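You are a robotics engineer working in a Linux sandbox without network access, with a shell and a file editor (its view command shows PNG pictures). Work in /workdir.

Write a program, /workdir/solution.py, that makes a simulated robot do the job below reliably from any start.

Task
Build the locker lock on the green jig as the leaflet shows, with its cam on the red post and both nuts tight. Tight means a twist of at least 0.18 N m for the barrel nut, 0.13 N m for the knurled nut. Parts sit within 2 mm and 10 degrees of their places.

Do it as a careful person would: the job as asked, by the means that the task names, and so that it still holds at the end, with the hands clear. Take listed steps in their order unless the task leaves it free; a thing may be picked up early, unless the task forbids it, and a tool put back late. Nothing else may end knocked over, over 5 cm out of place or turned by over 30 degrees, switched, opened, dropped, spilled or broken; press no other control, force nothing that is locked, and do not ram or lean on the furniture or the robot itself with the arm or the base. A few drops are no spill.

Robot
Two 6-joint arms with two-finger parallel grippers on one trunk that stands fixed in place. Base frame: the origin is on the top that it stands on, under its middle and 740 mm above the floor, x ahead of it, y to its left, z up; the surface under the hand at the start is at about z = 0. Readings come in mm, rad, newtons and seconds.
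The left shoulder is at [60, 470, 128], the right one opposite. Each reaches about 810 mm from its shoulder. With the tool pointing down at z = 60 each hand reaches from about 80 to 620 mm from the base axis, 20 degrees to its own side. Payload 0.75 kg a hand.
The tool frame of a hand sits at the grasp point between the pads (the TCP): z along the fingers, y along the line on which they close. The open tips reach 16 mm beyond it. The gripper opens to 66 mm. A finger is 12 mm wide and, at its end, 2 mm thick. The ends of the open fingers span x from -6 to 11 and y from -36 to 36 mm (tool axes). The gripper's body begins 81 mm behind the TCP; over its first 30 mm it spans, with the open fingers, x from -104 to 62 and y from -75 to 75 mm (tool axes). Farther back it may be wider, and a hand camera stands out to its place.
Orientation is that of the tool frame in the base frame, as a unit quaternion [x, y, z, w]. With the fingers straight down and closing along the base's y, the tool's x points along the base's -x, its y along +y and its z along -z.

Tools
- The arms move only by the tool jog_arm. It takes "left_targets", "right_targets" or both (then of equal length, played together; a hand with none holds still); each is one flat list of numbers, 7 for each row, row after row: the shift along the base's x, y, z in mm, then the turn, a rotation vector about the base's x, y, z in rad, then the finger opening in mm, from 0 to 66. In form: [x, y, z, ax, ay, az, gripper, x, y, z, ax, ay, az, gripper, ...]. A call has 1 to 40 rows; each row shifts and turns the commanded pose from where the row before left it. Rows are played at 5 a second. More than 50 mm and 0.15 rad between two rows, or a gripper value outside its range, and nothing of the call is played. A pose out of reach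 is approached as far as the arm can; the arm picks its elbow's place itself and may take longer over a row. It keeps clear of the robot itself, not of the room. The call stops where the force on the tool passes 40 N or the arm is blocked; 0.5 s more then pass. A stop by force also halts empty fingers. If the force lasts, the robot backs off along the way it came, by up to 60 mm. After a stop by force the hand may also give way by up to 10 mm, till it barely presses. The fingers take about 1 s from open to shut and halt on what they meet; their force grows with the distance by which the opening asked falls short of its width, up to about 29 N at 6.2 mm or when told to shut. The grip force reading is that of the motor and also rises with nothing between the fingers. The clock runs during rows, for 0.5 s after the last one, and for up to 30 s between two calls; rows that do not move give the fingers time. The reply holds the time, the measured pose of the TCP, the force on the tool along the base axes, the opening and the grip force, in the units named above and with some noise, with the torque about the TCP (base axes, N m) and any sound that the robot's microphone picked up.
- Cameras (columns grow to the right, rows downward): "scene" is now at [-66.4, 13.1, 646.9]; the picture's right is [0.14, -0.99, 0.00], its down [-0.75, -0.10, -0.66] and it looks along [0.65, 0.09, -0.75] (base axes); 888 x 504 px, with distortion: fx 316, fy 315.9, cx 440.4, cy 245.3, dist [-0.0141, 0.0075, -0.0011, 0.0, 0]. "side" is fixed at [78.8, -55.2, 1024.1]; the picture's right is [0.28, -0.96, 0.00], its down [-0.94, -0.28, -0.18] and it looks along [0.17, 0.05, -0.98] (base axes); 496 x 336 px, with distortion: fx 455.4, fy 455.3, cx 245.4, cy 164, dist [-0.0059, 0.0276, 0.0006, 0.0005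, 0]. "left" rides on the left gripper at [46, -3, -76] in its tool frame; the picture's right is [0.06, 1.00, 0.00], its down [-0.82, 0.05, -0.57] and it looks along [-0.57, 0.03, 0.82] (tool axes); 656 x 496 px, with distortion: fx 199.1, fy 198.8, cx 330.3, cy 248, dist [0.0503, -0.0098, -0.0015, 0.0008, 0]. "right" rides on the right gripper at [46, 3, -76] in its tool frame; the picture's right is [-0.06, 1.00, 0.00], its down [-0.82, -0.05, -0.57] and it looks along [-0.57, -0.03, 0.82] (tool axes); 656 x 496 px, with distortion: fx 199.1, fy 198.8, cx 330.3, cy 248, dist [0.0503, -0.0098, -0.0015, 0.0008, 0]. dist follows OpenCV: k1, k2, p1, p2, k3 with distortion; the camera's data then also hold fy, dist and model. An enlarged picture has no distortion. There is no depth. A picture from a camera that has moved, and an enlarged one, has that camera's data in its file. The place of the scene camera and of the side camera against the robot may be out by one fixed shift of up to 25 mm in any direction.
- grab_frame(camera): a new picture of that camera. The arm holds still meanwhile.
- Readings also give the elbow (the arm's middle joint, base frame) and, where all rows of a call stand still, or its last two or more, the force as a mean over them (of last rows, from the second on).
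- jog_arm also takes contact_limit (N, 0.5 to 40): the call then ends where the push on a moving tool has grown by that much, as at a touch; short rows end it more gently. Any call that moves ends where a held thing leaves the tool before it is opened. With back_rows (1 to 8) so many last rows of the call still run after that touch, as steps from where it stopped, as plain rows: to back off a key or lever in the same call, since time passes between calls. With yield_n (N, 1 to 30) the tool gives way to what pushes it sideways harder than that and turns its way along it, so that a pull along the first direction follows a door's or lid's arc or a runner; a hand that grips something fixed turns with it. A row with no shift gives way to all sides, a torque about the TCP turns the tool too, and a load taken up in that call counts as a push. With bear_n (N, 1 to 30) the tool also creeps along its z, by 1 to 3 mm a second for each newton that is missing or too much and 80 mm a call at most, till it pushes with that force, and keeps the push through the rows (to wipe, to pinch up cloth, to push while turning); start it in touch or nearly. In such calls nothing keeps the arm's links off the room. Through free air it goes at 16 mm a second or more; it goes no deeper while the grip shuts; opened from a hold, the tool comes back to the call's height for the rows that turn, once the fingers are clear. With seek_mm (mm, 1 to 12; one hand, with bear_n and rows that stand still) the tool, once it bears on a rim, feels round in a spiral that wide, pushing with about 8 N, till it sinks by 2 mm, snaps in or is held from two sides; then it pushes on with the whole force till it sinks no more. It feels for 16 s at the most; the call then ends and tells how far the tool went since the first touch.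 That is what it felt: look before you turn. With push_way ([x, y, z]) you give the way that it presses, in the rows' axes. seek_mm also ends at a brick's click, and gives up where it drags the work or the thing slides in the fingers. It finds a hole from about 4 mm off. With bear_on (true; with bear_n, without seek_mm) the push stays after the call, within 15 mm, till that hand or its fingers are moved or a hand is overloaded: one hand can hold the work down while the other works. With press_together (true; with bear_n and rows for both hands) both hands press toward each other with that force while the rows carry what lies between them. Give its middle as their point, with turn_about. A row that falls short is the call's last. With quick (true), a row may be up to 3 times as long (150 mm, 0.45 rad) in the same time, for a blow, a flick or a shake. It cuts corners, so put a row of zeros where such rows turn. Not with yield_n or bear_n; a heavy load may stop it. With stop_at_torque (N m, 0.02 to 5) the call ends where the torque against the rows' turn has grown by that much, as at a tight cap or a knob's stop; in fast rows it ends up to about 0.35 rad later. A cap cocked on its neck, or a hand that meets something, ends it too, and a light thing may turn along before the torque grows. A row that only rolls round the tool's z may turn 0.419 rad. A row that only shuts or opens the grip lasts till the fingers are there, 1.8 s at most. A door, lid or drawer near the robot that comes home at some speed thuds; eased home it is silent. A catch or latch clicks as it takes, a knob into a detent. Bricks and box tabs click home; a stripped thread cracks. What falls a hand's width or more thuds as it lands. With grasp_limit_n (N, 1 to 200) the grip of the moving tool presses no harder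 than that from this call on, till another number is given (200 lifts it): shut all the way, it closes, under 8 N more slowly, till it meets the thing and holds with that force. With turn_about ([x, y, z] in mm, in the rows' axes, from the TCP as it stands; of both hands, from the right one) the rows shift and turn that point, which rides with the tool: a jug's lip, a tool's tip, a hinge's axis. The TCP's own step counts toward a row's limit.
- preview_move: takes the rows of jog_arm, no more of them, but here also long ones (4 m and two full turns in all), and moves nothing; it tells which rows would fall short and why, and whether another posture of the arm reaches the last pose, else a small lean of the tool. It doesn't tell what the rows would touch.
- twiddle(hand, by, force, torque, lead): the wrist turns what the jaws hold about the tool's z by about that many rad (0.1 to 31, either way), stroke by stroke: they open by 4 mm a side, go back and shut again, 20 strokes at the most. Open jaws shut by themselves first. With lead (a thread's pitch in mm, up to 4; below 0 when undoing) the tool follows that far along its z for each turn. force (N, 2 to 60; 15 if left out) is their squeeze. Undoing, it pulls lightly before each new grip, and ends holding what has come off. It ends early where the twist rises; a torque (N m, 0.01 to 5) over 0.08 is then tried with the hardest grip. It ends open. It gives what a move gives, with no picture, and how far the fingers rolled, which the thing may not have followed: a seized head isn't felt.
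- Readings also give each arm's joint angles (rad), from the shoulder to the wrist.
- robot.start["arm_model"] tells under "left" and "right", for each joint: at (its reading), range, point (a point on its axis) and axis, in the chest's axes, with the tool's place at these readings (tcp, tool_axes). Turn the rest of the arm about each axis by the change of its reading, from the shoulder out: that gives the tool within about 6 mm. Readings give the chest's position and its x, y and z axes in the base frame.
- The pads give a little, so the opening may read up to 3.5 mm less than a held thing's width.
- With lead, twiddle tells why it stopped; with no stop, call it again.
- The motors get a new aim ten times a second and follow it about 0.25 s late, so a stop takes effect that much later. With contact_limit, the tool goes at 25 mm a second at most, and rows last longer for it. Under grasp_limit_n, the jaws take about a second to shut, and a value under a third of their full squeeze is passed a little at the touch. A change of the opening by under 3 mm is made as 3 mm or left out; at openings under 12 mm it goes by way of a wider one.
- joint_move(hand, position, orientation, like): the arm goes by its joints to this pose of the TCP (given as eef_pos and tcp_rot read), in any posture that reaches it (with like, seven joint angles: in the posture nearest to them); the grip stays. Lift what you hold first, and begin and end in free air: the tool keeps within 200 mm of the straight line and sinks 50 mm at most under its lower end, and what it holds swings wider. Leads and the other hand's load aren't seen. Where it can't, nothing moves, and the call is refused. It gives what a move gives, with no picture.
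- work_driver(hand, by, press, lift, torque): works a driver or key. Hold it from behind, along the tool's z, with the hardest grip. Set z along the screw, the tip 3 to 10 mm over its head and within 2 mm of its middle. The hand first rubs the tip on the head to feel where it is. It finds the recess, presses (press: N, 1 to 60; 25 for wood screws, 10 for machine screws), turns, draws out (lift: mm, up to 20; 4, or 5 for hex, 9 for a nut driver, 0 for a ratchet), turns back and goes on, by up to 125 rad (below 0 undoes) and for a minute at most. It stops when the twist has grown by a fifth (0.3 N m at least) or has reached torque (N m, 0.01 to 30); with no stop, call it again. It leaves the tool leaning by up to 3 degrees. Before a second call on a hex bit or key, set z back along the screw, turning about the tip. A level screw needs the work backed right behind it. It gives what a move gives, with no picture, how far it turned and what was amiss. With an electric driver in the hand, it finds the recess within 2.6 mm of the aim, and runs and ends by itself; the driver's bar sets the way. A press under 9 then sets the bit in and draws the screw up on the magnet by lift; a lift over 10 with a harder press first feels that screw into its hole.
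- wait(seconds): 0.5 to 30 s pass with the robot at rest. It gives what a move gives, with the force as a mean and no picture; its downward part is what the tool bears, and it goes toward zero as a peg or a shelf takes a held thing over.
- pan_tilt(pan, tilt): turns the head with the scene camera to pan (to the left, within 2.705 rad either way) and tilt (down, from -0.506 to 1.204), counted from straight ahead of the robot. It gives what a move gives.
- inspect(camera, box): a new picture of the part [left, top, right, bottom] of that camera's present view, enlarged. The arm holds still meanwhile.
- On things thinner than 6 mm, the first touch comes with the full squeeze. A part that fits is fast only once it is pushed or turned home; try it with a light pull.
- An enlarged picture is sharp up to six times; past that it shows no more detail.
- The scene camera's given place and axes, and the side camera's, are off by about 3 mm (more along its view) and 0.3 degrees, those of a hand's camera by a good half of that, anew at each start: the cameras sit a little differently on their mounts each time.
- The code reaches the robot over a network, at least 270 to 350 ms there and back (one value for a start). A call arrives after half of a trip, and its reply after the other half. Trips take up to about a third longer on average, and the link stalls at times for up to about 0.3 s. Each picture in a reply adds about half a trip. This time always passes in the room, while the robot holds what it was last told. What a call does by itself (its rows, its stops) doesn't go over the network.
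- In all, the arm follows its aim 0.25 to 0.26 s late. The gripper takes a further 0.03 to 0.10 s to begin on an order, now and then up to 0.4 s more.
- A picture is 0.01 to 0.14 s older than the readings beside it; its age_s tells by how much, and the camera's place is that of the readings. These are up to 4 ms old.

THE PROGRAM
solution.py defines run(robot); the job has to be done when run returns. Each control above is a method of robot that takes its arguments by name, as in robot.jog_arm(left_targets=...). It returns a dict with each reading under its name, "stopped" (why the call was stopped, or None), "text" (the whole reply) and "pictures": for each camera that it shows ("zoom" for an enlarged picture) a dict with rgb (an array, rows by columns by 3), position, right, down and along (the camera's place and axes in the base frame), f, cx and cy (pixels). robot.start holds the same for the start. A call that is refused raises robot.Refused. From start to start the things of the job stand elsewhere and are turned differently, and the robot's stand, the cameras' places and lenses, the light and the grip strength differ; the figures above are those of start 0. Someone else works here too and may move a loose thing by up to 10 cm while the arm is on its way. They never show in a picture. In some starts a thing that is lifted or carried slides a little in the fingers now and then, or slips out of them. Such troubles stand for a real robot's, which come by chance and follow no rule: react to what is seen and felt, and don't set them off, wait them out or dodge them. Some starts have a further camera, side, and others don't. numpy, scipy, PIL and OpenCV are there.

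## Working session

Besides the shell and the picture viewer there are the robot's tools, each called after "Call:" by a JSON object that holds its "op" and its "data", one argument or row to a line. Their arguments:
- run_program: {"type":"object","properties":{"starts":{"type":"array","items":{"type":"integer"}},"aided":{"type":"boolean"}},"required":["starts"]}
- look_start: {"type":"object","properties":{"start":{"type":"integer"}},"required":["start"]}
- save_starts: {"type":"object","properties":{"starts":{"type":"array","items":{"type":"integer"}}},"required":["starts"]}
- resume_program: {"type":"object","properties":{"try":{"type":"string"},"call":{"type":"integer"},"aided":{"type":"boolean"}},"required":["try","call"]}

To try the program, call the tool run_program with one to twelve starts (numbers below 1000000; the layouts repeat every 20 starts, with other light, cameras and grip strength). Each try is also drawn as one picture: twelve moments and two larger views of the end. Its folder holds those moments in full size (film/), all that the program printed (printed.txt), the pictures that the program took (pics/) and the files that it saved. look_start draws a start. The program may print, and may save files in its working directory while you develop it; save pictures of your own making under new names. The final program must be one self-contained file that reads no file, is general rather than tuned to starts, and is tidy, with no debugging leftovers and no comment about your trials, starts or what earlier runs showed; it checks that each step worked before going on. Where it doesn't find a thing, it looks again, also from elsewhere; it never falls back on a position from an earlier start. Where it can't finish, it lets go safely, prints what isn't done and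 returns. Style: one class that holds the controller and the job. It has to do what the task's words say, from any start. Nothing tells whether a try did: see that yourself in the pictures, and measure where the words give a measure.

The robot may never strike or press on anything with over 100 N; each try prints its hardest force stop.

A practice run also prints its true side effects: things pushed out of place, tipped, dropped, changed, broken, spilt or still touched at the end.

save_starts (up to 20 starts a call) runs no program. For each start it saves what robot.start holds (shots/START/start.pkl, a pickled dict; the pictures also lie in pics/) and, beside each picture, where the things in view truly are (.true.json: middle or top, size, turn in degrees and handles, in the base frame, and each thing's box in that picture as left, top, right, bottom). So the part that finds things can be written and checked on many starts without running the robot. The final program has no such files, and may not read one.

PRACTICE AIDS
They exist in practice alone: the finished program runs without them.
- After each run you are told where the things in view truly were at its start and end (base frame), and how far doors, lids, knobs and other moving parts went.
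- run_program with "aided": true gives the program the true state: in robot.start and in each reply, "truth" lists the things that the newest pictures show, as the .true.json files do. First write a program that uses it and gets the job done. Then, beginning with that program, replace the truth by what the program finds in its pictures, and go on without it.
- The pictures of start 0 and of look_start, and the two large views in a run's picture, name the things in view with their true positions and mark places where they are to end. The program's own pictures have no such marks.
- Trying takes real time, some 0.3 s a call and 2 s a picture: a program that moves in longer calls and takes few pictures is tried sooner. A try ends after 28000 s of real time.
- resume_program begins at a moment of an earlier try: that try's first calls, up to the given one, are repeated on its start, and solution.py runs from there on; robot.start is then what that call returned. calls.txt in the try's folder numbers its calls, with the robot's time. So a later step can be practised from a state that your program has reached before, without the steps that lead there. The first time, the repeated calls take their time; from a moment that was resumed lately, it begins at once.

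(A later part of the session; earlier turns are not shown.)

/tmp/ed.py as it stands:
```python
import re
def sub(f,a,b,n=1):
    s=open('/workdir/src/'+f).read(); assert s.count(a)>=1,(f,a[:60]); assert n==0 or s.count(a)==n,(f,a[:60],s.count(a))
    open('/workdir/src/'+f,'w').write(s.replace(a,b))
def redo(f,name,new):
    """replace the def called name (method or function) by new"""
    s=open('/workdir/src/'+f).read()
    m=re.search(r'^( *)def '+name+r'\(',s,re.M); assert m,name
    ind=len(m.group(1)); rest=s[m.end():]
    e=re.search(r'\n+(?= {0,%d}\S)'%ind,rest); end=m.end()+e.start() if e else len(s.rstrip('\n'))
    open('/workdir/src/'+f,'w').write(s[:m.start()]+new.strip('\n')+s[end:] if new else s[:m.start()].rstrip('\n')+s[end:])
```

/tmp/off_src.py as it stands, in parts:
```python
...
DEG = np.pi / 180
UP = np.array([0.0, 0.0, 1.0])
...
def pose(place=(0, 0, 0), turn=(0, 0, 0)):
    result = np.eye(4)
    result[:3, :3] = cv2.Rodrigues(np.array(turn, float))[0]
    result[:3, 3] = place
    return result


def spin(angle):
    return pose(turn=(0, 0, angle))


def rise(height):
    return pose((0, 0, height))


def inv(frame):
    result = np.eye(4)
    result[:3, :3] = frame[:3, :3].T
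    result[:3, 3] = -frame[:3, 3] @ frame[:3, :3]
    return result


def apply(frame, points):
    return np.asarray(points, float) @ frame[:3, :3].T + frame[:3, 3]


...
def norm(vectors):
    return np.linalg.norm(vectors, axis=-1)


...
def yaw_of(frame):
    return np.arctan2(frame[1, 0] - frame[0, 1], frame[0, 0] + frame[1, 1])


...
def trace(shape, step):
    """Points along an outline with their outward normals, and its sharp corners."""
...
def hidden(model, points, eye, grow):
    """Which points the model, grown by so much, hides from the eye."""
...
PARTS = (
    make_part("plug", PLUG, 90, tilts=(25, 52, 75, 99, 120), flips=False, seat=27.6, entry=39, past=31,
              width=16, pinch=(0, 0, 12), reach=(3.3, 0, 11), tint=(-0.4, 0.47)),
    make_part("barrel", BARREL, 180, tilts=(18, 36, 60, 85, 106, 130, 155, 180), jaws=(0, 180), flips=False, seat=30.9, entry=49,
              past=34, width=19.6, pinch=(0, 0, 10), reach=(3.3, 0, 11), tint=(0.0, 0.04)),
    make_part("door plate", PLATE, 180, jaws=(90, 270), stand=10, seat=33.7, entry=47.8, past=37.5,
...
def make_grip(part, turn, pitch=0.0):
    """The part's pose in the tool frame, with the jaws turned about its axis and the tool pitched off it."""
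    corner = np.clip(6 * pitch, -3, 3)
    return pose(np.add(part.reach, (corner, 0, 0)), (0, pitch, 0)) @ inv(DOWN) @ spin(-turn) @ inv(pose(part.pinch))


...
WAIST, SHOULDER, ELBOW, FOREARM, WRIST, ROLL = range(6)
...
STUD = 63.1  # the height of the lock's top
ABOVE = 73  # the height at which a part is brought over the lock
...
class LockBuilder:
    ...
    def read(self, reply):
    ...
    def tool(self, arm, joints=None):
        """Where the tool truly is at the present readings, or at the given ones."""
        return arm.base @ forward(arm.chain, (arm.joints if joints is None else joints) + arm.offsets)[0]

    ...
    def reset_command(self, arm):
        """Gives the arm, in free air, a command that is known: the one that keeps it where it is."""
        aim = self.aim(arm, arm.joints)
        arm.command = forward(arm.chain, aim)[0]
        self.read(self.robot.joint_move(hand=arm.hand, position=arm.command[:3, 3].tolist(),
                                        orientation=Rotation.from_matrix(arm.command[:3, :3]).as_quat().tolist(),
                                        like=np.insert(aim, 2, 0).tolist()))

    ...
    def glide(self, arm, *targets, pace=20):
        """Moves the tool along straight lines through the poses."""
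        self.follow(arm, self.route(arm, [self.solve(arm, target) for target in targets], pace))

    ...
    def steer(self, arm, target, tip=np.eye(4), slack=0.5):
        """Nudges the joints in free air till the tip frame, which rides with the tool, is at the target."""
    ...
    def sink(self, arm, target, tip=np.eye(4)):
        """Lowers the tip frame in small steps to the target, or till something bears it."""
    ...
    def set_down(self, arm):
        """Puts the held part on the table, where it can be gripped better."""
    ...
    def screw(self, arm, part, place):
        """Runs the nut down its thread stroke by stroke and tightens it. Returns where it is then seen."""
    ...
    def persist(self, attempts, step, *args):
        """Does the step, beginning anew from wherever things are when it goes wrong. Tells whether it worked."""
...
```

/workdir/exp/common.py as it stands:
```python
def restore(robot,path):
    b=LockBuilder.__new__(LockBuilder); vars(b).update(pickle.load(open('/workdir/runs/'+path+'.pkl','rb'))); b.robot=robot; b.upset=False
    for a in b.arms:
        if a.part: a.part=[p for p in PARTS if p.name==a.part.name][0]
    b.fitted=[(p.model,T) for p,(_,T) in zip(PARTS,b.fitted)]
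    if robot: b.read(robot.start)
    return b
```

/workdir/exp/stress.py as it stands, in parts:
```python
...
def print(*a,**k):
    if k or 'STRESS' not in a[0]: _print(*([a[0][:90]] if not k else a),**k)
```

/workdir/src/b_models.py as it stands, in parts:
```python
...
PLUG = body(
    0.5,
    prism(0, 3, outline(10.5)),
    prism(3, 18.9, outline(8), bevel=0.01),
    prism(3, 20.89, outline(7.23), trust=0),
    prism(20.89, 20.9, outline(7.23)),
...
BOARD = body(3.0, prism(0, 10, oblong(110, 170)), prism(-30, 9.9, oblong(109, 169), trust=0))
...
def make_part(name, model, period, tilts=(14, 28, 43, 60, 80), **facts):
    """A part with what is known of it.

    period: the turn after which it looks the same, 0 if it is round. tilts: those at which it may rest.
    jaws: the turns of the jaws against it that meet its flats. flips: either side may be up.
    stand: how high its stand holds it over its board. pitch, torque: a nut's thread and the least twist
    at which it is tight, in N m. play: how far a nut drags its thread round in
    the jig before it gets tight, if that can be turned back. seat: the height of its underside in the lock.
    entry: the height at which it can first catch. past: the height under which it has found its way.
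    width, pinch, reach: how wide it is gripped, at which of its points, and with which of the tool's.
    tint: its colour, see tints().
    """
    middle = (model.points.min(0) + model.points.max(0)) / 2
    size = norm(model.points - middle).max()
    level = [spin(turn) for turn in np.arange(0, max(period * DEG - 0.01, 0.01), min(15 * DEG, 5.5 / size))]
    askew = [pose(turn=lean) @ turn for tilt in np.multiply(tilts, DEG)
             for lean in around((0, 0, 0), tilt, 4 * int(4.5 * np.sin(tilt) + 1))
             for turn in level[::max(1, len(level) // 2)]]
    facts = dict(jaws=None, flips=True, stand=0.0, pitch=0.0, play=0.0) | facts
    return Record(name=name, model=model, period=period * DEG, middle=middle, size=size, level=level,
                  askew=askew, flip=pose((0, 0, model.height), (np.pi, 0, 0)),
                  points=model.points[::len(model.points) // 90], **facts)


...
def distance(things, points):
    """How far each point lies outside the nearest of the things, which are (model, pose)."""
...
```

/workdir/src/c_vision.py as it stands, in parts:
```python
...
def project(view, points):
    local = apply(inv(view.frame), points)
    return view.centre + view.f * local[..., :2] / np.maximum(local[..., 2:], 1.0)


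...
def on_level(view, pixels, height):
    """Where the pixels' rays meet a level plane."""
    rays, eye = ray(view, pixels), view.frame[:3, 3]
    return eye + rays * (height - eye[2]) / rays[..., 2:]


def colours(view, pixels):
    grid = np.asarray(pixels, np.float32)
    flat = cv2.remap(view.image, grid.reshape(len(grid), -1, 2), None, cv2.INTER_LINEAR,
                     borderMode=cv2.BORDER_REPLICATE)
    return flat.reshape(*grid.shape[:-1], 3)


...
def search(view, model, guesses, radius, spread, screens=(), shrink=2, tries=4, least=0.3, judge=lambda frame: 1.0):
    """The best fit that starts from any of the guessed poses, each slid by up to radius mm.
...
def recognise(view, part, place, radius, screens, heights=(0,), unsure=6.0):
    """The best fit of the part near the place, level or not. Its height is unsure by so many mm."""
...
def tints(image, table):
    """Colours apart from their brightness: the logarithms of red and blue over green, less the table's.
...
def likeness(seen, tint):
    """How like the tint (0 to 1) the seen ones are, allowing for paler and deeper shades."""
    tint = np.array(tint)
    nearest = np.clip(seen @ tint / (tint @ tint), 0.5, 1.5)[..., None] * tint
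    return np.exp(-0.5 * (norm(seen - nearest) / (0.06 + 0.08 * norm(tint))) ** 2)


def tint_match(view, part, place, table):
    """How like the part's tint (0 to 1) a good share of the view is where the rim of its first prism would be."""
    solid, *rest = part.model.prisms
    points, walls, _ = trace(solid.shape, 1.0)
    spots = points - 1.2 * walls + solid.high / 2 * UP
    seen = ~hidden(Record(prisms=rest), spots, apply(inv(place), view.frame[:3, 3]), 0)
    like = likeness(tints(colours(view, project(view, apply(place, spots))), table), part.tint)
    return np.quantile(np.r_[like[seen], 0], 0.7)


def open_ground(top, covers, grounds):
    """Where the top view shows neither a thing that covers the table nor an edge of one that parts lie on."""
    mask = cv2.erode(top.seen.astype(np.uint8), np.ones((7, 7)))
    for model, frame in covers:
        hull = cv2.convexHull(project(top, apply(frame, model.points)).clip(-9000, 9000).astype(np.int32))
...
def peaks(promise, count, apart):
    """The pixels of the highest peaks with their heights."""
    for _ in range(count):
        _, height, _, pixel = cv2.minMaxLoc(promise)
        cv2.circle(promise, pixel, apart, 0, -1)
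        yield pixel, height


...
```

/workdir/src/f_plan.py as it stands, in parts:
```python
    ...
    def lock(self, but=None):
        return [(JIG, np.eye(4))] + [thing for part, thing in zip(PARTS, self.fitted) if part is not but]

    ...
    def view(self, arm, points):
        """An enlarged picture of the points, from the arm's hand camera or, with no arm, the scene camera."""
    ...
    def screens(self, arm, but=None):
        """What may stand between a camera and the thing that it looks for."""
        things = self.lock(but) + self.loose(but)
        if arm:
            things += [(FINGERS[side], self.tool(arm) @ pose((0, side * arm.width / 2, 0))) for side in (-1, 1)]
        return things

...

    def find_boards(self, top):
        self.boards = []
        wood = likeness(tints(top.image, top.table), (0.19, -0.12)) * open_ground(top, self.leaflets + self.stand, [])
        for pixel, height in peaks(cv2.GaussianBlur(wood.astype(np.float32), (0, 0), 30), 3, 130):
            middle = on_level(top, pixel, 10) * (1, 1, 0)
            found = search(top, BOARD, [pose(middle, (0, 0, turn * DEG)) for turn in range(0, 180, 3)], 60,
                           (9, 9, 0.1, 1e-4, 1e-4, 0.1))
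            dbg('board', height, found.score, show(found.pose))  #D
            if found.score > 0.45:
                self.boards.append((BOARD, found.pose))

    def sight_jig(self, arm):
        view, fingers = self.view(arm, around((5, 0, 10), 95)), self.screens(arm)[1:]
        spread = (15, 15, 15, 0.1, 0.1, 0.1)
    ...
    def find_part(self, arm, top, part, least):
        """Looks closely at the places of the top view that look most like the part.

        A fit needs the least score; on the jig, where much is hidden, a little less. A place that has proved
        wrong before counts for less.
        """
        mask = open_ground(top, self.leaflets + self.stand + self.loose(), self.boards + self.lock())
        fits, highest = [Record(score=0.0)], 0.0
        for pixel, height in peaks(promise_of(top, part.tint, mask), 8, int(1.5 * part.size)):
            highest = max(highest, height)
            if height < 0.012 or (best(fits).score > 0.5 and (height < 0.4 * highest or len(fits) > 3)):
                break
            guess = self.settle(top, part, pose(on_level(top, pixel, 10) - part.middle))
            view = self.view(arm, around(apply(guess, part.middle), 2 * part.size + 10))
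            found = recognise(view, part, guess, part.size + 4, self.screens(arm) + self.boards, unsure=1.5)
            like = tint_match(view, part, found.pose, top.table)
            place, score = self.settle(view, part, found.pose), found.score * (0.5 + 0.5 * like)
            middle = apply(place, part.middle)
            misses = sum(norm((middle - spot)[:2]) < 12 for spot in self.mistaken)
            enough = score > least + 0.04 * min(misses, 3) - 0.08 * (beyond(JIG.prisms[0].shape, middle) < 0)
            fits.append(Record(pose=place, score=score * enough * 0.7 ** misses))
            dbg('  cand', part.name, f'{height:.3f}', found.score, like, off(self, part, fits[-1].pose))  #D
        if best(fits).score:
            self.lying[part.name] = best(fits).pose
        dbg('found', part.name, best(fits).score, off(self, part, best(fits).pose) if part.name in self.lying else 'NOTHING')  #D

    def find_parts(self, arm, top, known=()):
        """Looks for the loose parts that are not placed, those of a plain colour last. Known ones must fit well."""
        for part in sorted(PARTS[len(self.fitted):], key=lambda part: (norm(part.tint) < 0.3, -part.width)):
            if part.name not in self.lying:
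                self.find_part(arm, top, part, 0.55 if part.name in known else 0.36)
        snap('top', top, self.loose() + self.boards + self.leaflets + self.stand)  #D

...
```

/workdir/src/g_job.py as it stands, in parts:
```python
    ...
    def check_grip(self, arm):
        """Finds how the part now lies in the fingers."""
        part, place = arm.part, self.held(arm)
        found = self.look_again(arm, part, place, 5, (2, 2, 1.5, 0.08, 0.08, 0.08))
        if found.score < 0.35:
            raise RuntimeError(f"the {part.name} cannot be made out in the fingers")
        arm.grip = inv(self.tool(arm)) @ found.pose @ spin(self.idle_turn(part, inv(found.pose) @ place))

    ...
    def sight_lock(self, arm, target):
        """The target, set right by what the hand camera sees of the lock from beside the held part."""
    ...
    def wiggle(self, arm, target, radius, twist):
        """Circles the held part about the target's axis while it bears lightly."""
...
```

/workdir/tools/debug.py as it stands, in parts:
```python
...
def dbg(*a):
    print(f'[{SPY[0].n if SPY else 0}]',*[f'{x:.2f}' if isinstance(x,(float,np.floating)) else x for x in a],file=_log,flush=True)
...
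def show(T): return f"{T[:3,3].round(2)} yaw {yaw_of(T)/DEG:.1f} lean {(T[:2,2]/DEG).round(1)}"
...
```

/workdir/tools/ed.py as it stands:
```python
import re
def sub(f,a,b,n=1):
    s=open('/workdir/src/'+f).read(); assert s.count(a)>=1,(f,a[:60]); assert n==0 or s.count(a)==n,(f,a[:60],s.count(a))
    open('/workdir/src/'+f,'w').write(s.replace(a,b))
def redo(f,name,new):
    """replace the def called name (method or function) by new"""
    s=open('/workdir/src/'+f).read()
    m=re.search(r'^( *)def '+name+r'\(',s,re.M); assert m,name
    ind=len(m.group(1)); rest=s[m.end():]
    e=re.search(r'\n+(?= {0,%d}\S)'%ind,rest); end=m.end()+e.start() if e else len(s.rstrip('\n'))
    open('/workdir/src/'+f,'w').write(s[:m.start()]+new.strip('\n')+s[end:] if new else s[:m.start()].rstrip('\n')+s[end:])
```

View /tmp/a.png

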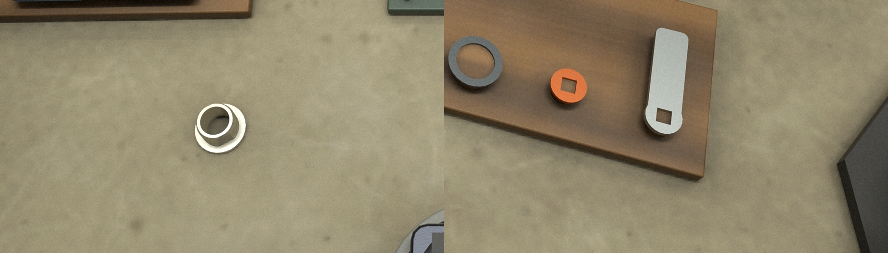

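```bash
cd /workdir; cp -r src old/src6; python - <<'E'
exec(open('tools/ed.py').read())
redo('c_vision.py','tint_match','''
def tint_match(view, part, place, table):
    """How like the part's tint (0 to 1) a good share of the view is where the rim of its first prism would be.

    Plain metal may also glare white.
    """
    solid, *rest = part.model.prisms
    points, walls, _ = trace(solid.shape, 1.0)
    spots = points - 1.2 * walls + solid.high / 2 * UP
    seen = ~hidden(Record(prisms=rest), spots, apply(inv(place), view.frame[:3, 3]), 0)
    shown = colours(view, project(view, apply(place, spots)))
    like = np.maximum(likeness(tints(shown, table), part.tint), part.plain * (shown.min(-1) > 215))
    return np.quantile(np.r_[like[seen], 0], 0.7)
''')
sub('b_models.py','''askew=askew, flip=pose((0, 0, model.height), (np.pi, 0, 0)),
''','''askew=askew, flip=pose((0, 0, model.height), (np.pi, 0, 0)), plain=norm(facts["tint"]) < 0.3,
''')
sub('f_plan.py','key=lambda part: (norm(part.tint) < 0.3, -part.width)','key=lambda part: (part.plain, -part.width)')
redo('f_plan.py','find_boards','''
    def find_boards(self, top):
        self.boards, fits = [], []
        wood = likeness(tints(top.image, top.table), (0.19, -0.12)) * open_ground(top, self.leaflets + self.stand, [])
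        for pixel, _ in peaks(cv2.GaussianBlur(wood.astype(np.float32), (0, 0), 30), 3, 130):
            middle = on_level(top, pixel, 10) * (1, 1, 0)
            fits.append(search(top, BOARD, [pose(middle, (0, 0, turn * DEG)) for turn in range(0, 180, 3)], 60,
                               (9, 9, 0.1, 1e-4, 1e-4, 0.1)))
            dbg('board', 0, fits[-1].score, show(fits[-1].pose))  #D
        for found in sorted(fits, key=lambda found: -found.score):
            if found.score > 0.45 and distance(self.boards + self.lock(), found.pose[:3, 3]) > 45:
                self.boards.append((BOARD, found.pose))
''')
sub('f_plan.py','''            found = recognise(view, part, guess, part.size + 4, self.screens(arm) + self.boards, unsure=1.5)
''','''            found = recognise(view, part, guess, part.size + 4, screens, unsure=1.5)
''')
sub('f_plan.py','''        fits, highest = [Record(score=0.0)], 0.0
''','''        fits, highest, screens = [Record(score=0.0)], 0.0, self.screens(arm) + self.boards + self.leaflets
''')
redo('g_job.py','insert','''
    def line_up(self, arm, target):
        """Brings the held part onto the target's axis, just above where it can first catch."""
        part, held = arm.part, self.held(arm)
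        beside = norm((held - target)[:2, 3]) > 3 or held[2, 3] > STUD
        foot, clear = rise(-part.seat) @ target, ABOVE if beside else part.entry + 5
        self.glide(arm, rise(max(clear - held[2, 3], 0)) @ self.tool(arm), rise(clear) @ foot @ inv(arm.grip), pace=8)
        self.check_grip(arm)
        for height in sorted({STUD if beside and self.fitted else part.entry, part.entry}, reverse=True):
            if self.held(arm)[2, 3] > height + 13:
                self.glide(arm, rise(height + 6) @ foot @ inv(arm.grip), pace=4)
            self.sink(arm, rise(height + 3) @ foot, arm.grip)
            self.steer(arm, rise(height + 2) @ foot, arm.grip, slack=0.5 if height == part.entry else 0.7)

    def insert(self, arm, target):
        """Lowers the held part into the lock, feeling about for its way wherever it catches."""
        part = arm.part
        targets = [self.sight_lock(arm, target)]
        if part.model is PLUG:
            # The slot is hidden under the plug and may run either way across its square.
            targets.append(targets[0] @ spin(-arm.side * np.copysign(np.pi / 2, arm.joints[ROLL])))
        for radii, target in product(((0.5, 0.9), (0.7, 1.2, 1.7), (0.9, 1.5, 2.2)), targets):
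            self.line_up(arm, target)
            self.sink(arm, target, arm.grip)
            for radius in radii:
                if self.held(arm)[2, 3] > part.past:
                    self.wiggle(arm, target, radius, 0.04 * radius * (not part.pitch))
                    self.sink(arm, target, arm.grip)
            self.check_grip(arm)
            dbg('inserted', part.name, show(self.held(arm)))  #D
            if self.held(arm)[2, 3] < part.past and norm((self.held(arm) - target)[:2, 3]) < 3:
                return
        raise RuntimeError(f"the {part.name} does not go on")
''')
E
tools/g 026_start25 700 830 a | cut -c1-170 | grep -v 'glide\|steer\|travel' | head -70
```

```text
[700] sink [6. 2. 0. 0. -13. 0.] [0. 0.55 0.5 0.4 -1.6 -0.0] 5.80
[701] sink [-2. 4. 0. 0. 3. 0.] [0.12 0.5 0.3 0.0 -1.2 -0.3] 9.20
[702] width 20.50 [0.4 -0.0 -0.4 -0.3 -1.1 -0.0]
[702] aside [0. 0. 1.]
[704] again knurled nut 0.58 [-183.7 -110.7 49.3] yaw 14.1 lean [53. -21.6] [0.1 -0.1 -0.2 0.0 0.0 -0.4]
[707] setdown 1.69 [-164.0 -121.9 16.3] yaw -150.0 lean [-32.6 -18.8] part [-157.9 -118.4 0.0] yaw 65.9 lean [0.1 -0.1]
[712] sink [-5. 5. 0. 0. -5. 0.] [-0.91 -0.1 4.3 -0.0 0.6 0.2] 3.30
[713] sink [-4. 5. 0. 0. -4. 0.] [-0.48 0.2 2.4 -0.2 0.9 0.1] 3.30
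[714] sink [-2. 6. 0. 0. -3. 0.] [-0.67 -0.1 0.6 -0.4 0.9 0.1] 7.60
[715] sink [6. 10. 0. -17. 11. 22.] [-0.54 1.1 0.5 0.3 0.1 0.1] 5.90
[716] sink [3. 5. 0. 0. 7. 0.] [-0.7 0.32 0.3 0.2 -0.3 0.2] 4.70
[719] again knurled nut 0.65 [-158.1 -118.2 -1.5] yaw 66.1 lean [0.1 0.1] [0.3 -0.2 -1. -0.4 0.3 0.]
[721] plan knurled nut right 0.24 open 35.8 pitch 0.0 tool [-158.1 -118.2 16.9] yaw 66.1 lean [0.1 0.1] 
[722] PREVIEW 29 right hand would fall short: row 23, 24, 25, 26, 27, 28, 29 (row 23: the arm would meet the robot's body; short by 1.0 mm and 0.052 rad; another posture 
[729] look knurled nut 0.64 like 1.0 rest -1.3 [-159.4 -116.8 -1.3] yaw -0.0 lean [-0. 0.] [-1.2 1.4 0.1] off [0.3 -2.1 -1.9] tilt 0/180 yaw -0/-19.0
[734] plan knurled nut right 0.18 open 35.8 pitch 0.0 tool [-159.4 -116.8 17.1] yaw 60.0 lean [-0. 0.] 
[736] again knurled nut 0.57 [-159.3 -117.0 -0.6] yaw -0.0 lean [-0. 0.1] [0.1 -0.2 0.7 -0.0 0. -0.]
[738] sink [-1. 6. 0. 0. -7. 0.] [-0.36 0.3 1.6 -0.3 -0.0 0.0] 3.70
[739] sink [-1. 6. 0. 0. 0. 0.] [0.34 -0.5 -1.4 -0.8 -0.0 0.0] 3.00
[740] width 20.50 [-0.8 1.0 -1.1 -0.6 -0.7 0.1]
[740] aside [0. 0. 1.]
[742] again knurled nut 0.51 [-158.8 -118.2 38.0] yaw 0.1 lean [0.4 0.4] [-0.6 -0.6 0.0 -0.2 0.5 -0.]
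[753] lock 0.71 [0.1 -0.1 26.8] yaw -179.7 lean [0. -0.1]
[755] again knurled nut 0.47 [1.4 -0.0 68.6] yaw -0.0 lean [0. 0.] [0.1 0.0 0.2 -0.0 -0.1 -150.3]
[757] sink [1. 4. 0. 0. -2. 0.] [-0.12 -0.3 8.9 -0.8 0.2 -0.1] -0.50
[758] sink [0. -8. 20. 0. -28. 0.] [0.42 0.3 5.4 -0.3 -0.2 -0.1] -1.20
[759] sink [1. 4. 0. 0. 0. 0.] [-0.49 -0.6 3.0 -0.6 -0.2 0.1] -1.00
[760] sink [-1. 4. 0. 0. -5. 0.] [0.48 0.7 2.5 -0.3 -0.4 0.2] 4.70
[761] sink [1. 4. 0. 0. 2. 0.] [-0.06 -0.8 1.0 -0.8 -0.3 0.3] -0.50
[762] sink [0. 3. 0. 0. -5. 0.] [0.7 0.31 0.1 -0.6 -0.5 0.3] 1.90
[763] again knurled nut 0.48 [1.0 0.3 54.0] yaw 150.4 lean [-0.7 -0.2] [0.2 0.1 0.3 0.8 -0.2 0.0]
[763] inserted knurled nut [1.05 0.3 54.0] yaw 150.4 lean [-0.7 -0.2]
[769] stroke -1.64 False 2.7 [0.1 0.4 69.9] yaw -79.6 lean [-0.3 -0.1] w 20.3 0.0 1.5 [-156.0, 85.0, -99.0, 82.0, 79.0]
[773] again knurled nut 0.53 [0.2 0.7 53.7] yaw -139.8 lean [0. -0.7] [0.2 0.7 0.2 0.7 0.0 0.]
[776] gripped 20.30 [0.2 -0.2 0.7 -0.1 -0.4 0.2]
[778] stroke -3.45 False 2.7 [0.6 0.6 73.1] yaw -79.8 lean [-0.6 0.3] w 20.3 0.0 1.3 [-95.0, 85.0, -99.0, 81.0, 78.0]
[781] again knurled nut 0.51 [0.6 0.1 53.6] yaw -80.4 lean [-0.8 -0.4] [0.6 0.1 0.1 0.3 -0.7 -0.]
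[782] gripped 20.30 [0.0 0.8 1.0 -0.1 -0.7 -0.5]
[784] stroke -3.89 False 2.7 [0.6 0.4 72.9] yaw -79.6 lean [-0.8 0.3] w 20.3 0.0 4.1 [-32.0, 85.0, -99.0, 82.0, 79.0]
[787] again knurled nut 0.51 [1.1 0.2 53.8] yaw -20.2 lean [-0.3 -1.5] [1.1 0.2 0.3 1.5 -0.2 0.0]
[790] gripped 20.30 [0.5 0.3 0.1 0.0 0.0 0.1]
[792] stroke -2.77 False 2.7 [0.7 1.1 72.5] yaw -80.1 lean [0.1 0.] w 20.3 0.0 1.8 [29.0, 85.0, -99.0, 83.0, 80.0]
[795] again knurled nut 0.49 [1.0 0.4 53.8] yaw 38.6 lean [-0.5 -1.1] [1.0 0.4 0.3 1.0 -0.5 -0.]
[797] gripped 20.30 [0.1 -0.1 0.4 -0.3 -0.2 0.0]
[799] stroke -2.85 False 2.7 [0.1 0.8 71.9] yaw -79.8 lean [-0.1 0.4] w 20.3 0.0 6.6 [86.0, 85.0, -99.0, 82.0, 79.0]
[802] again knurled nut 0.49 [0.3 -0.0 53.9] yaw -0.0 lean [-0. -0.1] [0.3 -0.0 0.4 0.1 0.0 -98.4]
[804] gripped 20.50 [0.0 -0.4 0.4 -0.8 -0.3 0.2]
[806] stroke -1.95 False 2.8 [0.4 0.5 72.3] yaw -79.9 lean [-0.6 0.9] w 20.5 0.0 3.9 [147.0, 85.0, -98.0, 83.0, 80.0]
[809] again knurled nut 0.54 [0.4 0.5 53.6] yaw 59.2 lean [-0.4 -0.9] [0.4 0.5 0.1 0.9 -0.3 0.]
[810] gripped 20.30 [0.4 0.2 0.2 -0.8 -0.7 -0.2]
[812] stroke -4.03 False 2.8 [0.5 1.0 72.3] yaw -79.9 lean [-0.8 0.9] w 20.3 0.0 7.3 [-153.0, 85.0, -98.0, 82.0, 79.0]
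[815] again knurled nut 0.55 [1.1 0.4 53.9] yaw 118.7 lean [-0.1 -0.7] [1.1 0.4 0.4 0.6 -0.1 0.]
[819] gripped 20.30 [0.2 0.8 0.1 -0.4 0.0 -0.4]
[821] stroke -2.54 False 2.7 [0.6 1.7 72.2] yaw -80.0 lean [-0. 0.5] w 20.3 -0.0 1.6 [-91.0, 85.0, -98.0, 83.0, 80.0]
[824] again knurled nut 0.51 [0.2 0.3 53.6] yaw 0.0 lean [-0.1 -0.1] [0.2 0.3 0.1 0.0 0.1 -177.9]
[827] gripped 20.50 [-0.1 -0.0 -0.6 -0.3 -0.2 0.2]
[829] stroke -4.06 False 2.8 [0.7 0.4 71.6] yaw -80.1 lean [-0.3 0.5] w 20.5 -0.0 9.4 [-31.0, 85.0, -98.0, 82.0, 78.0]
```

```bash
cd /workdir; cat > exp/e7.py <<'E'
exec(open('/workdir/exp/common.py').read())
def job(robot):
    b=restore(robot,'026_start25/t918'); arm=b.arms[1]; part=PARTS[7]
    b.boards=[(BOARD,T) for _,T in b.boards]
    arm.part=part; arm.opening=0; arm.grip=make_grip(part,0); b.lying={}; b.tried=[]; b.mistaken=[]
    b.reset_command(arm); b.check_grip(arm)
    target=rise(part.seat)@spin(yaw_of(b.held(arm)))
    for k in range(3):
        b.glide(arm,rise(ABOVE-part.seat)@target@inv(arm.grip),pace=5)
        b.line_up(arm,target); b.sink(arm,target,arm.grip)
        if b.held(arm)[2,3]>61: b.wiggle(arm,target,.6,0); b.sink(arm,target,arm.grip)
        b.check_grip(arm); print('z',show(b.held(arm)))
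        if 56<b.held(arm)[2,3]<61:
            b.screw(arm,part,b.held(arm)); return
    b.glide(arm,rise(ABOVE+10-part.seat)@target@inv(arm.grip),pace=5)
    b.set_down(arm); b.lying[part.name]=b.lying[part.name]@part.flip; b.fitter=None
    print(b.persist(6,b.mount,part))
E
python tools/build.py exp/e7.py; grep -n '^76[2-5]' runs/026_start25/calls.txt | cut -c1-100
```

```text
1903 lines
UNDEFINED restore in job
762:762 1351.2 s jog_arm
763:763 1351.5 s inspect
764:764 1353.5 s preview_move
765:765 1353.8 s preview_move
```

Call:
{"op": "resume_program", "data": {
  "try": "026_start25",
  "call": 763,
  "aided": true
}}

```text
start 25: the program ran to its end; ended at 1921 s after 185 calls; force stops 0; side effects: none; picture: runs/027_start25/film.png
truly, at the start (base frame, mm): locker plug middle [214.0, 135.0, 27.0], turned 72.0 degrees; threaded barrel middle [190.0, 356.0, 9.0], turned -141.0 degrees; door plate middle [151.0, 161.0, 21.0], turned -90.0 degrees; large washer middle [179.0, -179.0, 20.0], turned -93.0 degrees; drive washer middle [176.0, -234.0, 20.0], turned -93.0 degrees; locking cam middle [191.0, -290.0, 21.0], turned -93.0 degrees; barrel nut middle [247.0, -115.0, 4.0], turned 87.0 degrees; knurled nut middle [-9.0, -120.0, 5.0], turned -150.0 degrees; leaflet middle [430.0, 77.0, 133.0], turned -101.0 degrees; washer board middle [202.0, -236.0, 10.0], turned -93.0 degrees; locker parts board middle [179.0, 161.0, 10.0], turned -90.0 degrees; sealed carton middle [520.0, 424.0, 98.0], turned -99.0 degrees; sealed carton middle [520.0, 430.0, 33.0], turned -94.0 degrees; sealed carton middle [520.0, -460.0, 33.0], turned -86.0 degrees
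truly, at the end (base frame, mm): locker plug middle [165.0, -10.0, 45.0], turned 85.0 degrees; threaded barrel middle [165.0, -10.0, 40.0], turned -98.0 degrees; door plate middle [165.0, -10.0, 35.0], turned -90.0 degrees; large washer middle [165.0, -10.0, 38.0], turned -108.0 degrees; drive washer middle [165.0, -10.0, 50.0], turned 81.0 degrees; locking cam middle [188.0, -14.0, 52.0], turned 81.0 degrees; barrel nut middle [165.0, -10.0, 42.0], turned -133.0 degrees; knurled nut middle [165.0, -10.0, 58.0], turned 5.0 degrees; locker parts board middle [179.0, 161.0, 10.0], turned -90.0 degrees; sealed carton middle [520.0, 424.0, 98.0], turned -99.0 degrees; sealed carton middle [520.0, 430.0, 33.0], turned -94.0 degrees; washer board middle [202.0, -236.0, 10.0], turned -93.0 degrees; leaflet middle [433.0, 78.0, 133.0], turned -101.0 degrees
z [-0.31 -0.1  52.79] yaw -149.7 lean [ 0.  -0.7]
z [ 0.3   0.54 59.67] yaw -149.7 lean [-0.  0.]
END: RuntimeError: the knurled nut does not get tight
```

```bash
cd /workdir; grep -v 'glide\|steer\|travel\|gripped' runs/027_start25/debug.txt | cut -c1-170 | head -48
```

```text
[2] again knurled nut 0.49 [ 1.06  0.49 53.61] yaw -149.5 lean [-0.6 -0.1] [ 0.33  0.04  1.65 -0.23 -0.18 -0.  ]
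[5] again knurled nut 0.50 [-0.38  0.91 72.78] yaw -149.6 lean [0.2 0.7] [-0.11 -0.16 -0.26 -0.85  0.09  0.  ]
[6]   sink [ -1. -10.  23.   0. -26.   0.] [ 0.57 -0.16  3.4  -0.28 -0.2  -0.05] -0.40
[7]   sink [ 1.  4.  0.  0. -1.  0.] [-0.31  1.01  1.62 -0.09 -0.28 -0.05] 0.20
[8]   sink [-1.  4.  0.  0.  3.  0.] [-0.45  0.02  0.15 -0.54 -0.18 -0.11] 0.50
[11]   sink [  0.  -6.  17.   0. -21.   0.] [ 0.08  0.12  7.8  -0.3  -0.23 -0.15] -0.70
[12]   sink [0. 4. 0. 0. 0. 0.] [-0.03 -0.09  6.39 -0.34 -0.2  -0.16] 2.10
[13]   sink [ 0.  4.  0.  0. -2.  0.] [-0.02 -0.54  4.57 -0.59 -0.18 -0.15] 1.60
[14]   sink [ 0.  4.  0.  0. -4.  0.] [-0.05 -0.41  2.66 -0.75 -0.12 -0.15] 0.80
[15]   sink [ 0.  4.  0.  0. -3.  0.] [ 0.46  0.56  2.38 -0.5  -0.19 -0.17] 3.20
[16]   sink [  1.  -5.  17.   0. -20.   0.] [-0.1  -0.08 -0.41  0.01 -0.24 -0.18] -0.10
[17] again knurled nut 0.53 [-0.31 -0.1  52.79] yaw -149.7 lean [ 0.  -0.7] [-0.21 -0.02 -0.29  0.73  0.27  0.  ]
[20] again knurled nut 0.49 [ 0.1   0.07 74.03] yaw -0.0 lean [0. 0.] [  0.18   0.07   0.26   0.08  -0.19 149.62]
[21]   sink [0. 4. 0. 0. 0. 0.] [ 0.22  0.53  8.64  0.09 -0.03 -0.13] 4.40
[22]   sink [0. 6. 0. 0. 0. 0.] [ 0.31  0.5   8.14  0.1  -0.04 -0.14] 4.30
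[23]   sink [0. 4. 0. 0. 2. 0.] [ 0.05 -1.14  5.61 -0.57  0.13 -0.19] -1.40
[24]   sink [ 1.  4.  0.  0. -6.  0.] [ 0.05  0.37  4.93 -0.28 -0.13 -0.11] 3.30
[25]   sink [0. 4. 0. 0. 0. 0.] [ 0.14  0.36  4.12 -0.39 -0.09 -0.12] 0.50
[26]   sink [0. 4. 0. 0. 0. 0.] [ 0.14  0.36  3.72 -0.43 -0.08 -0.12] 2.80
[27]   sink [0. 4. 0. 0. 0. 0.] [ 0.23  0.44  3.34 -0.44 -0.08 -0.13] 2.40
[28]   sink [0. 4. 0. 0. 0. 0.] [ 0.34  0.56  3.14 -0.4  -0.08 -0.18] 3.90
[29]   sink [  0.  -4.  17.   0. -19.   0.] [ 0.27 -0.34 -0.74 -0.07 -0.15 -0.2 ] -0.40
[30]   sink [ 1.  4.  0.  0. -2.  0.] [ 0.17  0.35 11.26  0.18 -0.09 -0.23] 2.00
[31]   sink [0. 4. 0. 0. 0. 0.] [ 0.26  0.36  9.76  0.03 -0.09 -0.22] 0.70
[32]   sink [0. 4. 0. 0. 0. 0.] [ 0.36  0.45  9.57  0.03 -0.09 -0.23] 3.20
[33]   sink [0. 6. 0. 0. 0. 0.] [ 0.37  0.93  9.33  0.15 -0.1  -0.23] 3.70
[34]   wiggle 0.60 [ 0.45  0.22  6.82 -0.23 -0.04 -0.23] 2.00
[35]   sink [1. 4. 0. 0. 0. 0.] [ 0.44  0.21  6.63 -0.25 -0.04 -0.23] 3.60
[36]   sink [1. 6. 0. 0. 0. 0.] [ 0.42  0.59  6.34 -0.14 -0.01 -0.25] 3.90
[37] again knurled nut 0.51 [ 0.3   0.54 59.67] yaw 0.0 lean [-0.  0.] [ -0.12  -0.05  -0.17  -0.01   0.17 149.73]
[43] stroke 33.75 False 2.79 [ 0.21  0.13 75.14] yaw -80.0 lean [ 0. -0.] w 20.50 -0.06 0.40 [-158.0, 90.0, -99.0, 91.0, 91.0]
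[46] again knurled nut 0.54 [-0.06  0.49 53.72] yaw -80.0 lean [-0.5 -0.6] [-0.06  0.49 -5.15  0.62 -0.51  0.  ]
[51] stroke -3.66 False 2.80 [ 0.41  0.76 72.8 ] yaw -80.4 lean [-0.   0.4] w 20.30 0.06 2.60 [-97.0, 85.0, -99.0, 80.0, 79.0]
[54] again knurled nut 0.52 [ 0.7   0.74 53.64] yaw -20.7 lean [-1.  -0.9] [ 0.7   0.74  0.14  0.92 -1.04  0.01]
[57] stroke -4.16 False 2.79 [ 0.79  2.09 73.11] yaw -79.8 lean [-0.2  0.3] w 20.30 0.08 4.90 [-34.0, 85.0, -99.0, 80.0, 79.0]
[60] again knurled nut 0.52 [ 1.09  0.42 53.57] yaw 40.2 lean [-0.9 -0.7] [ 1.09  0.42  0.07  0.65 -0.93  0.  ]
[65] stroke -4.61 False 2.79 [ 0.79  1.49 73.32] yaw -80.1 lean [-0.   0.8] w 20.50 0.05 7.00 [30.0, 85.0, -99.0, 80.0, 79.0]
[68] again knurled nut 0.53 [ 0.83  0.41 53.57] yaw 100.0 lean [-0.5 -0.8] [ 0.83  0.41  0.07  0.77 -0.47 -0.  ]
[73] stroke -4.57 False 2.80 [ 0.71  0.44 72.23] yaw -80.4 lean [-0.1  0.3] w 20.50 0.03 6.50 [91.0, 85.0, -99.0, 80.0, 79.0]
[76] again knurled nut 0.53 [ 1.02  0.59 53.8 ] yaw 159.3 lean [-0.8 -1. ] [ 1.02  0.59  0.3   0.98 -0.77 -0.01]
[80] stroke -3.12 False 2.79 [ 0.3   1.52 72.6 ] yaw -80.3 lean [0.1 0.4] w 20.70 0.09 5.20 [153.0, 85.0, -99.0, 80.0, 79.0]
[83] again knurled nut 0.52 [ 0.5   0.5  53.82] yaw -140.5 lean [-0.9 -0.9] [ 0.5   0.5   0.32  0.93 -0.86 -0.  ]
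[86] stroke -3.04 False 2.79 [ 0.39  1.53 73.12] yaw -80.2 lean [0.2 0.7] w 20.70 0.07 8.70 [-144.0, 85.0, -98.0, 80.0, 80.0]
[89] again knurled nut 0.53 [ 0.4   0.53 54.05] yaw -79.7 lean [-0.7 -1.2] [ 0.4   0.53  0.55  1.16 -0.71 -0.  ]
[95] stroke -1.58 False 2.78 [ 0.04  1.3  72.05] yaw -80.0 lean [0.5 0.2] w 20.90 0.13 10.00 [-81.0, 85.0, -98.0, 80.0, 79.0]
[98] again knurled nut 0.53 [ 0.25  0.64 53.89] yaw -19.4 lean [-0.8 -0.9] [ 0.25  0.64  0.39  0.91 -0.82  0.  ]
[102] stroke -2.59 False 2.79 [ 0.13  1.22 73.14] yaw -80.8 lean [1.2 0.4] w 20.90 0.08 6.30 [-20.0, 85.0, -98.0, 80.0, 80.0]
[105] again knurled nut 0.52 [ 0.16  0.84 54.01] yaw 40.3 lean [-0.7 -0.7] [ 0.16  0.84  0.51  0.73 -0.7  -0.  ]
```

```bash
cd /workdir; python - <<'E'
s=open('exp/e7.py').read()
a=s.index("    for k in range(3):"); b=s.index("    b.glide(arm,rise(ABOVE+10")
open('exp/e7.py','w').write(s[:a]+s[b:])
E
python tools/build.py exp/e7.py
```

```text
1896 lines
UNDEFINED restore in job
```

Call:
{"op": "resume_program", "data": {
  "try": "026_start25",
  "call": 763,
  "aided": true
}}

```text
start 25: the program ran to its end; ended at 1670 s after 200 calls; force stops 0; side effects: none; picture: runs/028_start25/film.png
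truly, at the start (base frame, mm): locker plug middle [214.0, 135.0, 27.0], turned 72.0 degrees; threaded barrel middle [190.0, 356.0, 9.0], turned -141.0 degrees; door plate middle [151.0, 161.0, 21.0], turned -90.0 degrees; large washer middle [179.0, -179.0, 20.0], turned -93.0 degrees; drive washer middle [176.0, -234.0, 20.0], turned -93.0 degrees; locking cam middle [191.0, -290.0, 21.0], turned -93.0 degrees; barrel nut middle [247.0, -115.0, 4.0], turned 87.0 degrees; knurled nut middle [-9.0, -120.0, 5.0], turned -150.0 degrees; leaflet middle [430.0, 77.0, 133.0], turned -101.0 degrees; washer board middle [202.0, -236.0, 10.0], turned -93.0 degrees; locker parts board middle [179.0, 161.0, 10.0], turned -90.0 degrees; sealed carton middle [520.0, 424.0, 98.0], turned -99.0 degrees; sealed carton middle [520.0, 430.0, 33.0], turned -94.0 degrees; sealed carton middle [520.0, -460.0, 33.0], turned -86.0 degrees
truly, at the end (base frame, mm): locker plug middle [165.0, -10.0, 46.0], turned 87.0 degrees; threaded barrel middle [165.0, -10.0, 40.0], turned -98.0 degrees; door plate middle [165.0, -10.0, 35.0], turned -90.0 degrees; large washer middle [165.0, -10.0, 38.0], turned -108.0 degrees; drive washer middle [165.0, -10.0, 50.0], turned 86.0 degrees; locking cam middle [188.0, -10.0, 52.0], turned 89.0 degrees; barrel nut middle [165.0, -10.0, 42.0], turned -133.0 degrees; knurled nut middle [165.0, -10.0, 58.0], turned -147.0 degrees; sealed carton middle [520.0, 424.0, 98.0], turned -99.0 degrees; locker parts board middle [179.0, 161.0, 10.0], turned -90.0 degrees; sealed carton middle [520.0, 430.0, 33.0], turned -94.0 degrees; washer board middle [202.0, -236.0, 10.0], turned -93.0 degrees; leaflet middle [433.0, 78.0, 133.0], turned -101.0 degrees
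True
```

```bash
cd /workdir; grep -v 'glide\|steer\|travel\|gripped\|sink\|PREVIEW\|aside' runs/028_start25/debug.txt | cut -c1-150 | head -60; ls runs/028_start25/o*look*
```

```text
[2] again knurled nut 0.49 [ 0.82  0.5  53.71] yaw -149.4 lean [-0.6 -0.5] [ 0.37  0.13  1.75  0.22 -0.19  0.  ]
[10] setdown 1.89 [-137.07 -118.69   16.78] yaw -120.0 lean [0.1 0.2] part [-136.85 -118.46    0.02] yaw -120.0 lean [ 0.1 -0. ]
[21] again knurled nut 0.61 [-137.23 -118.2    -0.63] yaw -120.1 lean [-0.2 -0.3] [-0.09 -0.18 -0.72  0.75 -0.29  0.  ]
[25] plan knurled nut right 58.70 open 35.80 pitch 140.00 tool [-148.23 -118.78   11.65] yaw -177.4 lean [-36.9  -2. ] 
[28] look knurled nut 0.71 like 0.56 rest -1.16 [-135.81 -117.62    7.75] yaw 140.6 lean [-0.1  0. ] [ 1.45  0.63 -0.52] off [ 1.  -1.6 -1.7] tilt 180
[30] plan knurled nut right 58.23 open 35.80 pitch 140.00 tool [-146.6  -119.59   11.17] yaw -169.7 lean [-36.2  -6.6] 
[32] again knurled nut 0.61 [-136.11 -117.97    7.91] yaw 86.1 lean [-0.1  0.1] [-0.3  -0.35  0.16  0.05  0.01 -0.  ]
[36] width 20.90 [-1.12  1.41  2.73  0.35 -1.04  0.75]
[38] again knurled nut 0.66 [-137.56 -117.28   45.8 ] yaw -55.0 lean [-0.4 -0.8] [-0.16 -0.14  0.4  -0.78 -0.03  0.01]
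[38] setdown 29.26 [-132.82 -125.19   24.85] yaw 120.0 lean [ 18.  -31.1] part [-134.65 -122.26   12.26] yaw 130.7 lean [-28.2  48.9]
[47] again knurled nut 0.57 [-133.56 -124.24    9.94] yaw 129.6 lean [-28.2  49.9] [ 0.26 -2.05 -1.18  8.51  4.83 -0.43]
[50] plan knurled nut right 32.25 open 35.80 pitch 72.00 tool [-139.53 -113.68   21.75] yaw -60.5 lean [-8.9 15.8] 
[54] look knurled nut 0.75 like 0.99 rest -0.14 [-133.76 -123.09   10.85] yaw 130.2 lean [-28.7  49.6] [-0.19  1.15  0.9 ] off [ 0.8 -2.2 -0.2] tilt 9
[57] plan knurled nut right 32.41 open 35.80 pitch 72.00 tool [-139.86 -112.55   22.6 ] yaw -59.9 lean [-9.2 16. ] 
[59] again knurled nut 0.64 [-133.87 -123.1    10.98] yaw 130.3 lean [-28.7  49.6] [-0.12 -0.01  0.13 -0.02 -0.01  0.05]
[64] width 20.50 [-1.09  0.65 -0.19 -0.23 -0.23 -0.03]
[66] again knurled nut 0.65 [-134.93 -123.03   49.12] yaw 129.7 lean [-28.2  49.9] [-0.14  0.25 -0.05  0.14  0.07 -0.42]
[70] setdown 8.45 [-155.11 -178.3    22.45] yaw 60.0 lean [18.8 32.5] part [-156.72 -181.09    5.64] yaw -110.1 lean [-15.1 -25.5]
[81] again knurled nut 0.63 [-157.01 -181.49   -0.6 ] yaw -0.0 lean [-0.1  0. ] [ -0.88  -0.77  -6.15 -33.17 -14.78 107.02]
[87] plan knurled nut right 0.12 open 35.80 pitch 0.00 tool [-157.03 -181.49   17.9 ] yaw 75.0 lean [-0.1  0. ] 
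[90] look knurled nut 0.66 like 0.99 rest -1.36 [-155.92 -180.82   -1.35] yaw 0.0 lean [-0.  0.] [ 1.09  0.67 -0.76] off [ 1.7 -2.1 -1.9] tilt 0/0 yaw
[95] plan knurled nut right 0.01 open 35.80 pitch 0.00 tool [-155.92 -180.81   17.15] yaw 75.0 lean [-0.  0.] 
[97] again knurled nut 0.52 [-155.87 -181.22   -0.6 ] yaw 0.0 lean [-0.   0.1] [ 0.05 -0.4   0.76 -0.03 -0.02  0.  ]
[101] width 20.50 [-0.49  0.17 -1.27 -0.17 -1.1  -0.5 ]
[103] again knurled nut 0.53 [-156.34 -181.08   38.65] yaw 0.0 lean [ 0. -0.] [-0.19 -0.32  0.28  0.   -0.12 -0.06]
[112] lock 0.72 [ 0.41 -0.02 28.2 ] yaw -179.4 lean [-0.   0.1]
[114] again knurled nut 0.49 [-1.41 -0.16 72.78] yaw 0.0 lean [0. 0.] [   0.06    0.      0.13   -0.72   -0.35 -149.87]
[124] again knurled nut 0.52 [ 0.27 -0.05 59.41] yaw -0.0 lean [0.1 0. ] [  -0.02   -0.05   -0.06   -0.36   -0.11 -150.08]
[124] inserted knurled nut [ 0.27 -0.05 59.41] yaw 150.1 lean [0.1 0. ]
[130] stroke 32.10 False 2.79 [ 0.42  0.06 75.2 ] yaw -80.1 lean [ 0.1 -0.6] w 20.50 0.07 8.90 [-69.0, 85.0, -100.0, 86.0, 89.0]
[133] again knurled nut 0.50 [ 0.64  0.26 59.11] yaw -154.5 lean [-0.9 -0.7] [ 0.64  0.26  0.55  0.75 -0.88  0.  ]
[137] stroke 30.22 False 2.79 [ 0.46  0.13 75.2 ] yaw -80.3 lean [ 0.4 -0.6] w 20.30 0.06 0.70 [-7.0, 85.0, -99.0, 86.0, 89.0]
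[140] again knurled nut 0.50 [ 0.26 -0.19 57.96] yaw -0.0 lean [-0.1 -0.1] [ 0.26 -0.19 -0.31  0.   -0.1  94.87]
[143] stroke 23.01 False 2.79 [ 0.44 -0.6  75.08] yaw -80.5 lean [ 0.5 -0.4] w 20.30 0.09 3.90 [53.0, 85.0, -99.0, 86.0, 89.0]
[146] again knurled nut 0.52 [ 0.51  0.26 57.58] yaw 60.4 lean [-0.5 -0.6] [ 0.51  0.26  0.45  0.59 -0.48  0.  ]
[149] stroke 20.59 False 2.79 [ 0.87 -0.48 74.98] yaw -80.6 lean [ 0.8 -0.4] w 20.30 0.03 1.50 [114.0, 85.0, -99.0, 86.0, 89.0]
[152] again knurled nut 0.52 [ 0.51  0.22 56.61] yaw 121.0 lean [-0.5 -0.9] [ 0.51  0.22 -0.13  0.85 -0.49 -0.  ]
[155] stroke 14.54 False 2.79 [ 0.87 -0.48 74.7 ] yaw -80.6 lean [ 0.8 -0.4] w 20.30 0.11 4.90 [175.0, 85.0, -99.0, 85.0, 89.0]
[158] again knurled nut 0.51 [ 0.6   0.29 55.94] yaw -178.6 lean [-0.7 -0.6] [ 0.6   0.29  0.16  0.59 -0.72 -0.  ]
[161] stroke 10.33 False 2.79 [ 1.18 -0.63 74.49] yaw -80.7 lean [ 1.  -0.3] w 20.30 0.09 5.40 [-125.0, 85.0, -99.0, 85.0, 89.0]
[164] again knurled nut 0.52 [ 0.62  0.26 55.  ] yaw -118.2 lean [-0.4 -0.6] [ 0.62  0.26 -0.11  0.63 -0.44  0.  ]
[169] stroke 4.39 False 2.79 [ 0.02  0.46 71.92] yaw -79.9 lean [-0.2  0. ] w 20.30 0.09 0.00 [-63.0, 85.0, -99.0, 85.0, 89.0]
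[172] again knurled nut 0.51 [ 0.5   0.22 54.29] yaw -57.1 lean [-0.3 -0.9] [ 0.5   0.22  0.12  0.86 -0.35  0.  ]
[176] SAID stopped in row 10 (right hand): the torque grew by the amount asked; the commanded pose is now the measured one
[176] stroke -0.04 True -1.23 [ 0.68 -0.26 71.94] yaw 150.3 lean [-0.   0.2] w 20.30 -0.09 2.80 [-133.0, 86.0, -99.0, 86.0, 89.0]
[178]   tighten -1.22 0.06 lag -18.71 w 20.30 [ 0.69 -0.35 71.93] yaw 149.6 lean [-0.1  0.2] [-133.0, 85.0, -99.0, 85.0, 88.0]
[179]   tighten -1.19 0.14 lag -23.42 w 20.30 [ 0.69 -0.35 71.94] yaw 148.2 lean [-0.   0.2] [-135.0, 84.0, -99.0, 84.0, 87.0]
[180]   tighten -1.17 0.17 lag -28.11 w 20.30 [ 0.7  -0.36 71.93] yaw 146.7 lean [-0.1  0.2] [-136.0, 83.0, -99.0, 83.0, 86.0]
[181]   tighten -1.13 0.15 lag -26.48 w 20.30 [ 0.69 -0.38 71.93] yaw 144.9 lean [-0.1  0.2] [-138.0, 83.0, -99.0, 83.0, 86.0]
[182]   tighten -1.11 0.13 lag -26.74 w 20.30 [ 0.69 -0.32 72.11] yaw 143.2 lean [-0.1  0.1] [-140.0, 83.0, -99.0, 83.0, 86.0]
[183]   tighten -1.08 0.23 lag -27.01 w 20.30 [ 0.68 -0.35 72.15] yaw 141.5 lean [-0.1  0.1] [-142.0, 83.0, -99.0, 82.0, 85.0]
[184]   tighten -1.05 0.24 lag -29.15 w 20.30 [ 0.68 -0.35 72.15] yaw 139.9 lean [-0.1  0.1] [-143.0, 82.0, -99.0, 82.0, 85.0]
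[185]   tighten -1.02 0.22 lag -31.31 w 20.30 [ 0.71 -0.35 72.15] yaw 138.3 lean [0.  0.1] [-145.0, 82.0, -99.0, 82.0, 85.0]
[186]   tighten -0.99 0.21 lag -30.84 w 20.30 [ 0.58 -0.37 72.13] yaw 136.5 lean [-0.   0.1] [-146.0, 82.0, -99.0, 82.0, 84.0]
[187]   tighten -0.97 0.29 lag -36.70 w 20.30 [ 0.72 -0.35 72.15] yaw 135.2 lean [0.1 0.1] [-148.0, 82.0, -99.0, 81.0, 84.0]
[188]   tighten -0.93 0.24 lag -27.28 w 20.30 [ 0.58 -0.47 72.16] yaw 132.9 lean [-0.   0.2] [-150.0, 81.0, -99.0, 81.0, 84.0]
[189]   tighten -0.90 0.32 lag -34.92 w 20.30 [ 0.7  -0.48 72.16] yaw 131.6 lean [0.  0.2] [-151.0, 81.0, -99.0, 81.0, 84.0]
[190]   tighten -0.88 0.32 lag -36.30 w 20.30 [ 0.71 -0.45 72.13] yaw 130.0 lean [0.1 0.2] [-153.0, 81.0, -99.0, 81.0, 83.0]
[191]   ease -0.88 0.16 lag -15.77 w 20.30 [ 0.62 -0.36 72.05] yaw 130.3 lean [0.1 0.1] [-152.0, 82.0, -99.0, 81.0, 84.0]
[192]   ease -0.91 0.11 lag -14.92 w 20.30 [ 0.62 -0.47 72.11] yaw 131.7 lean [0.1 0.2] [-151.0, 83.0, -99.0, 83.0, 86.0]
runs/028_start25/o0028_look.jpg
runs/028_start25/o0054_look.jpg
runs/028_start25/o0090_look.jpg
```

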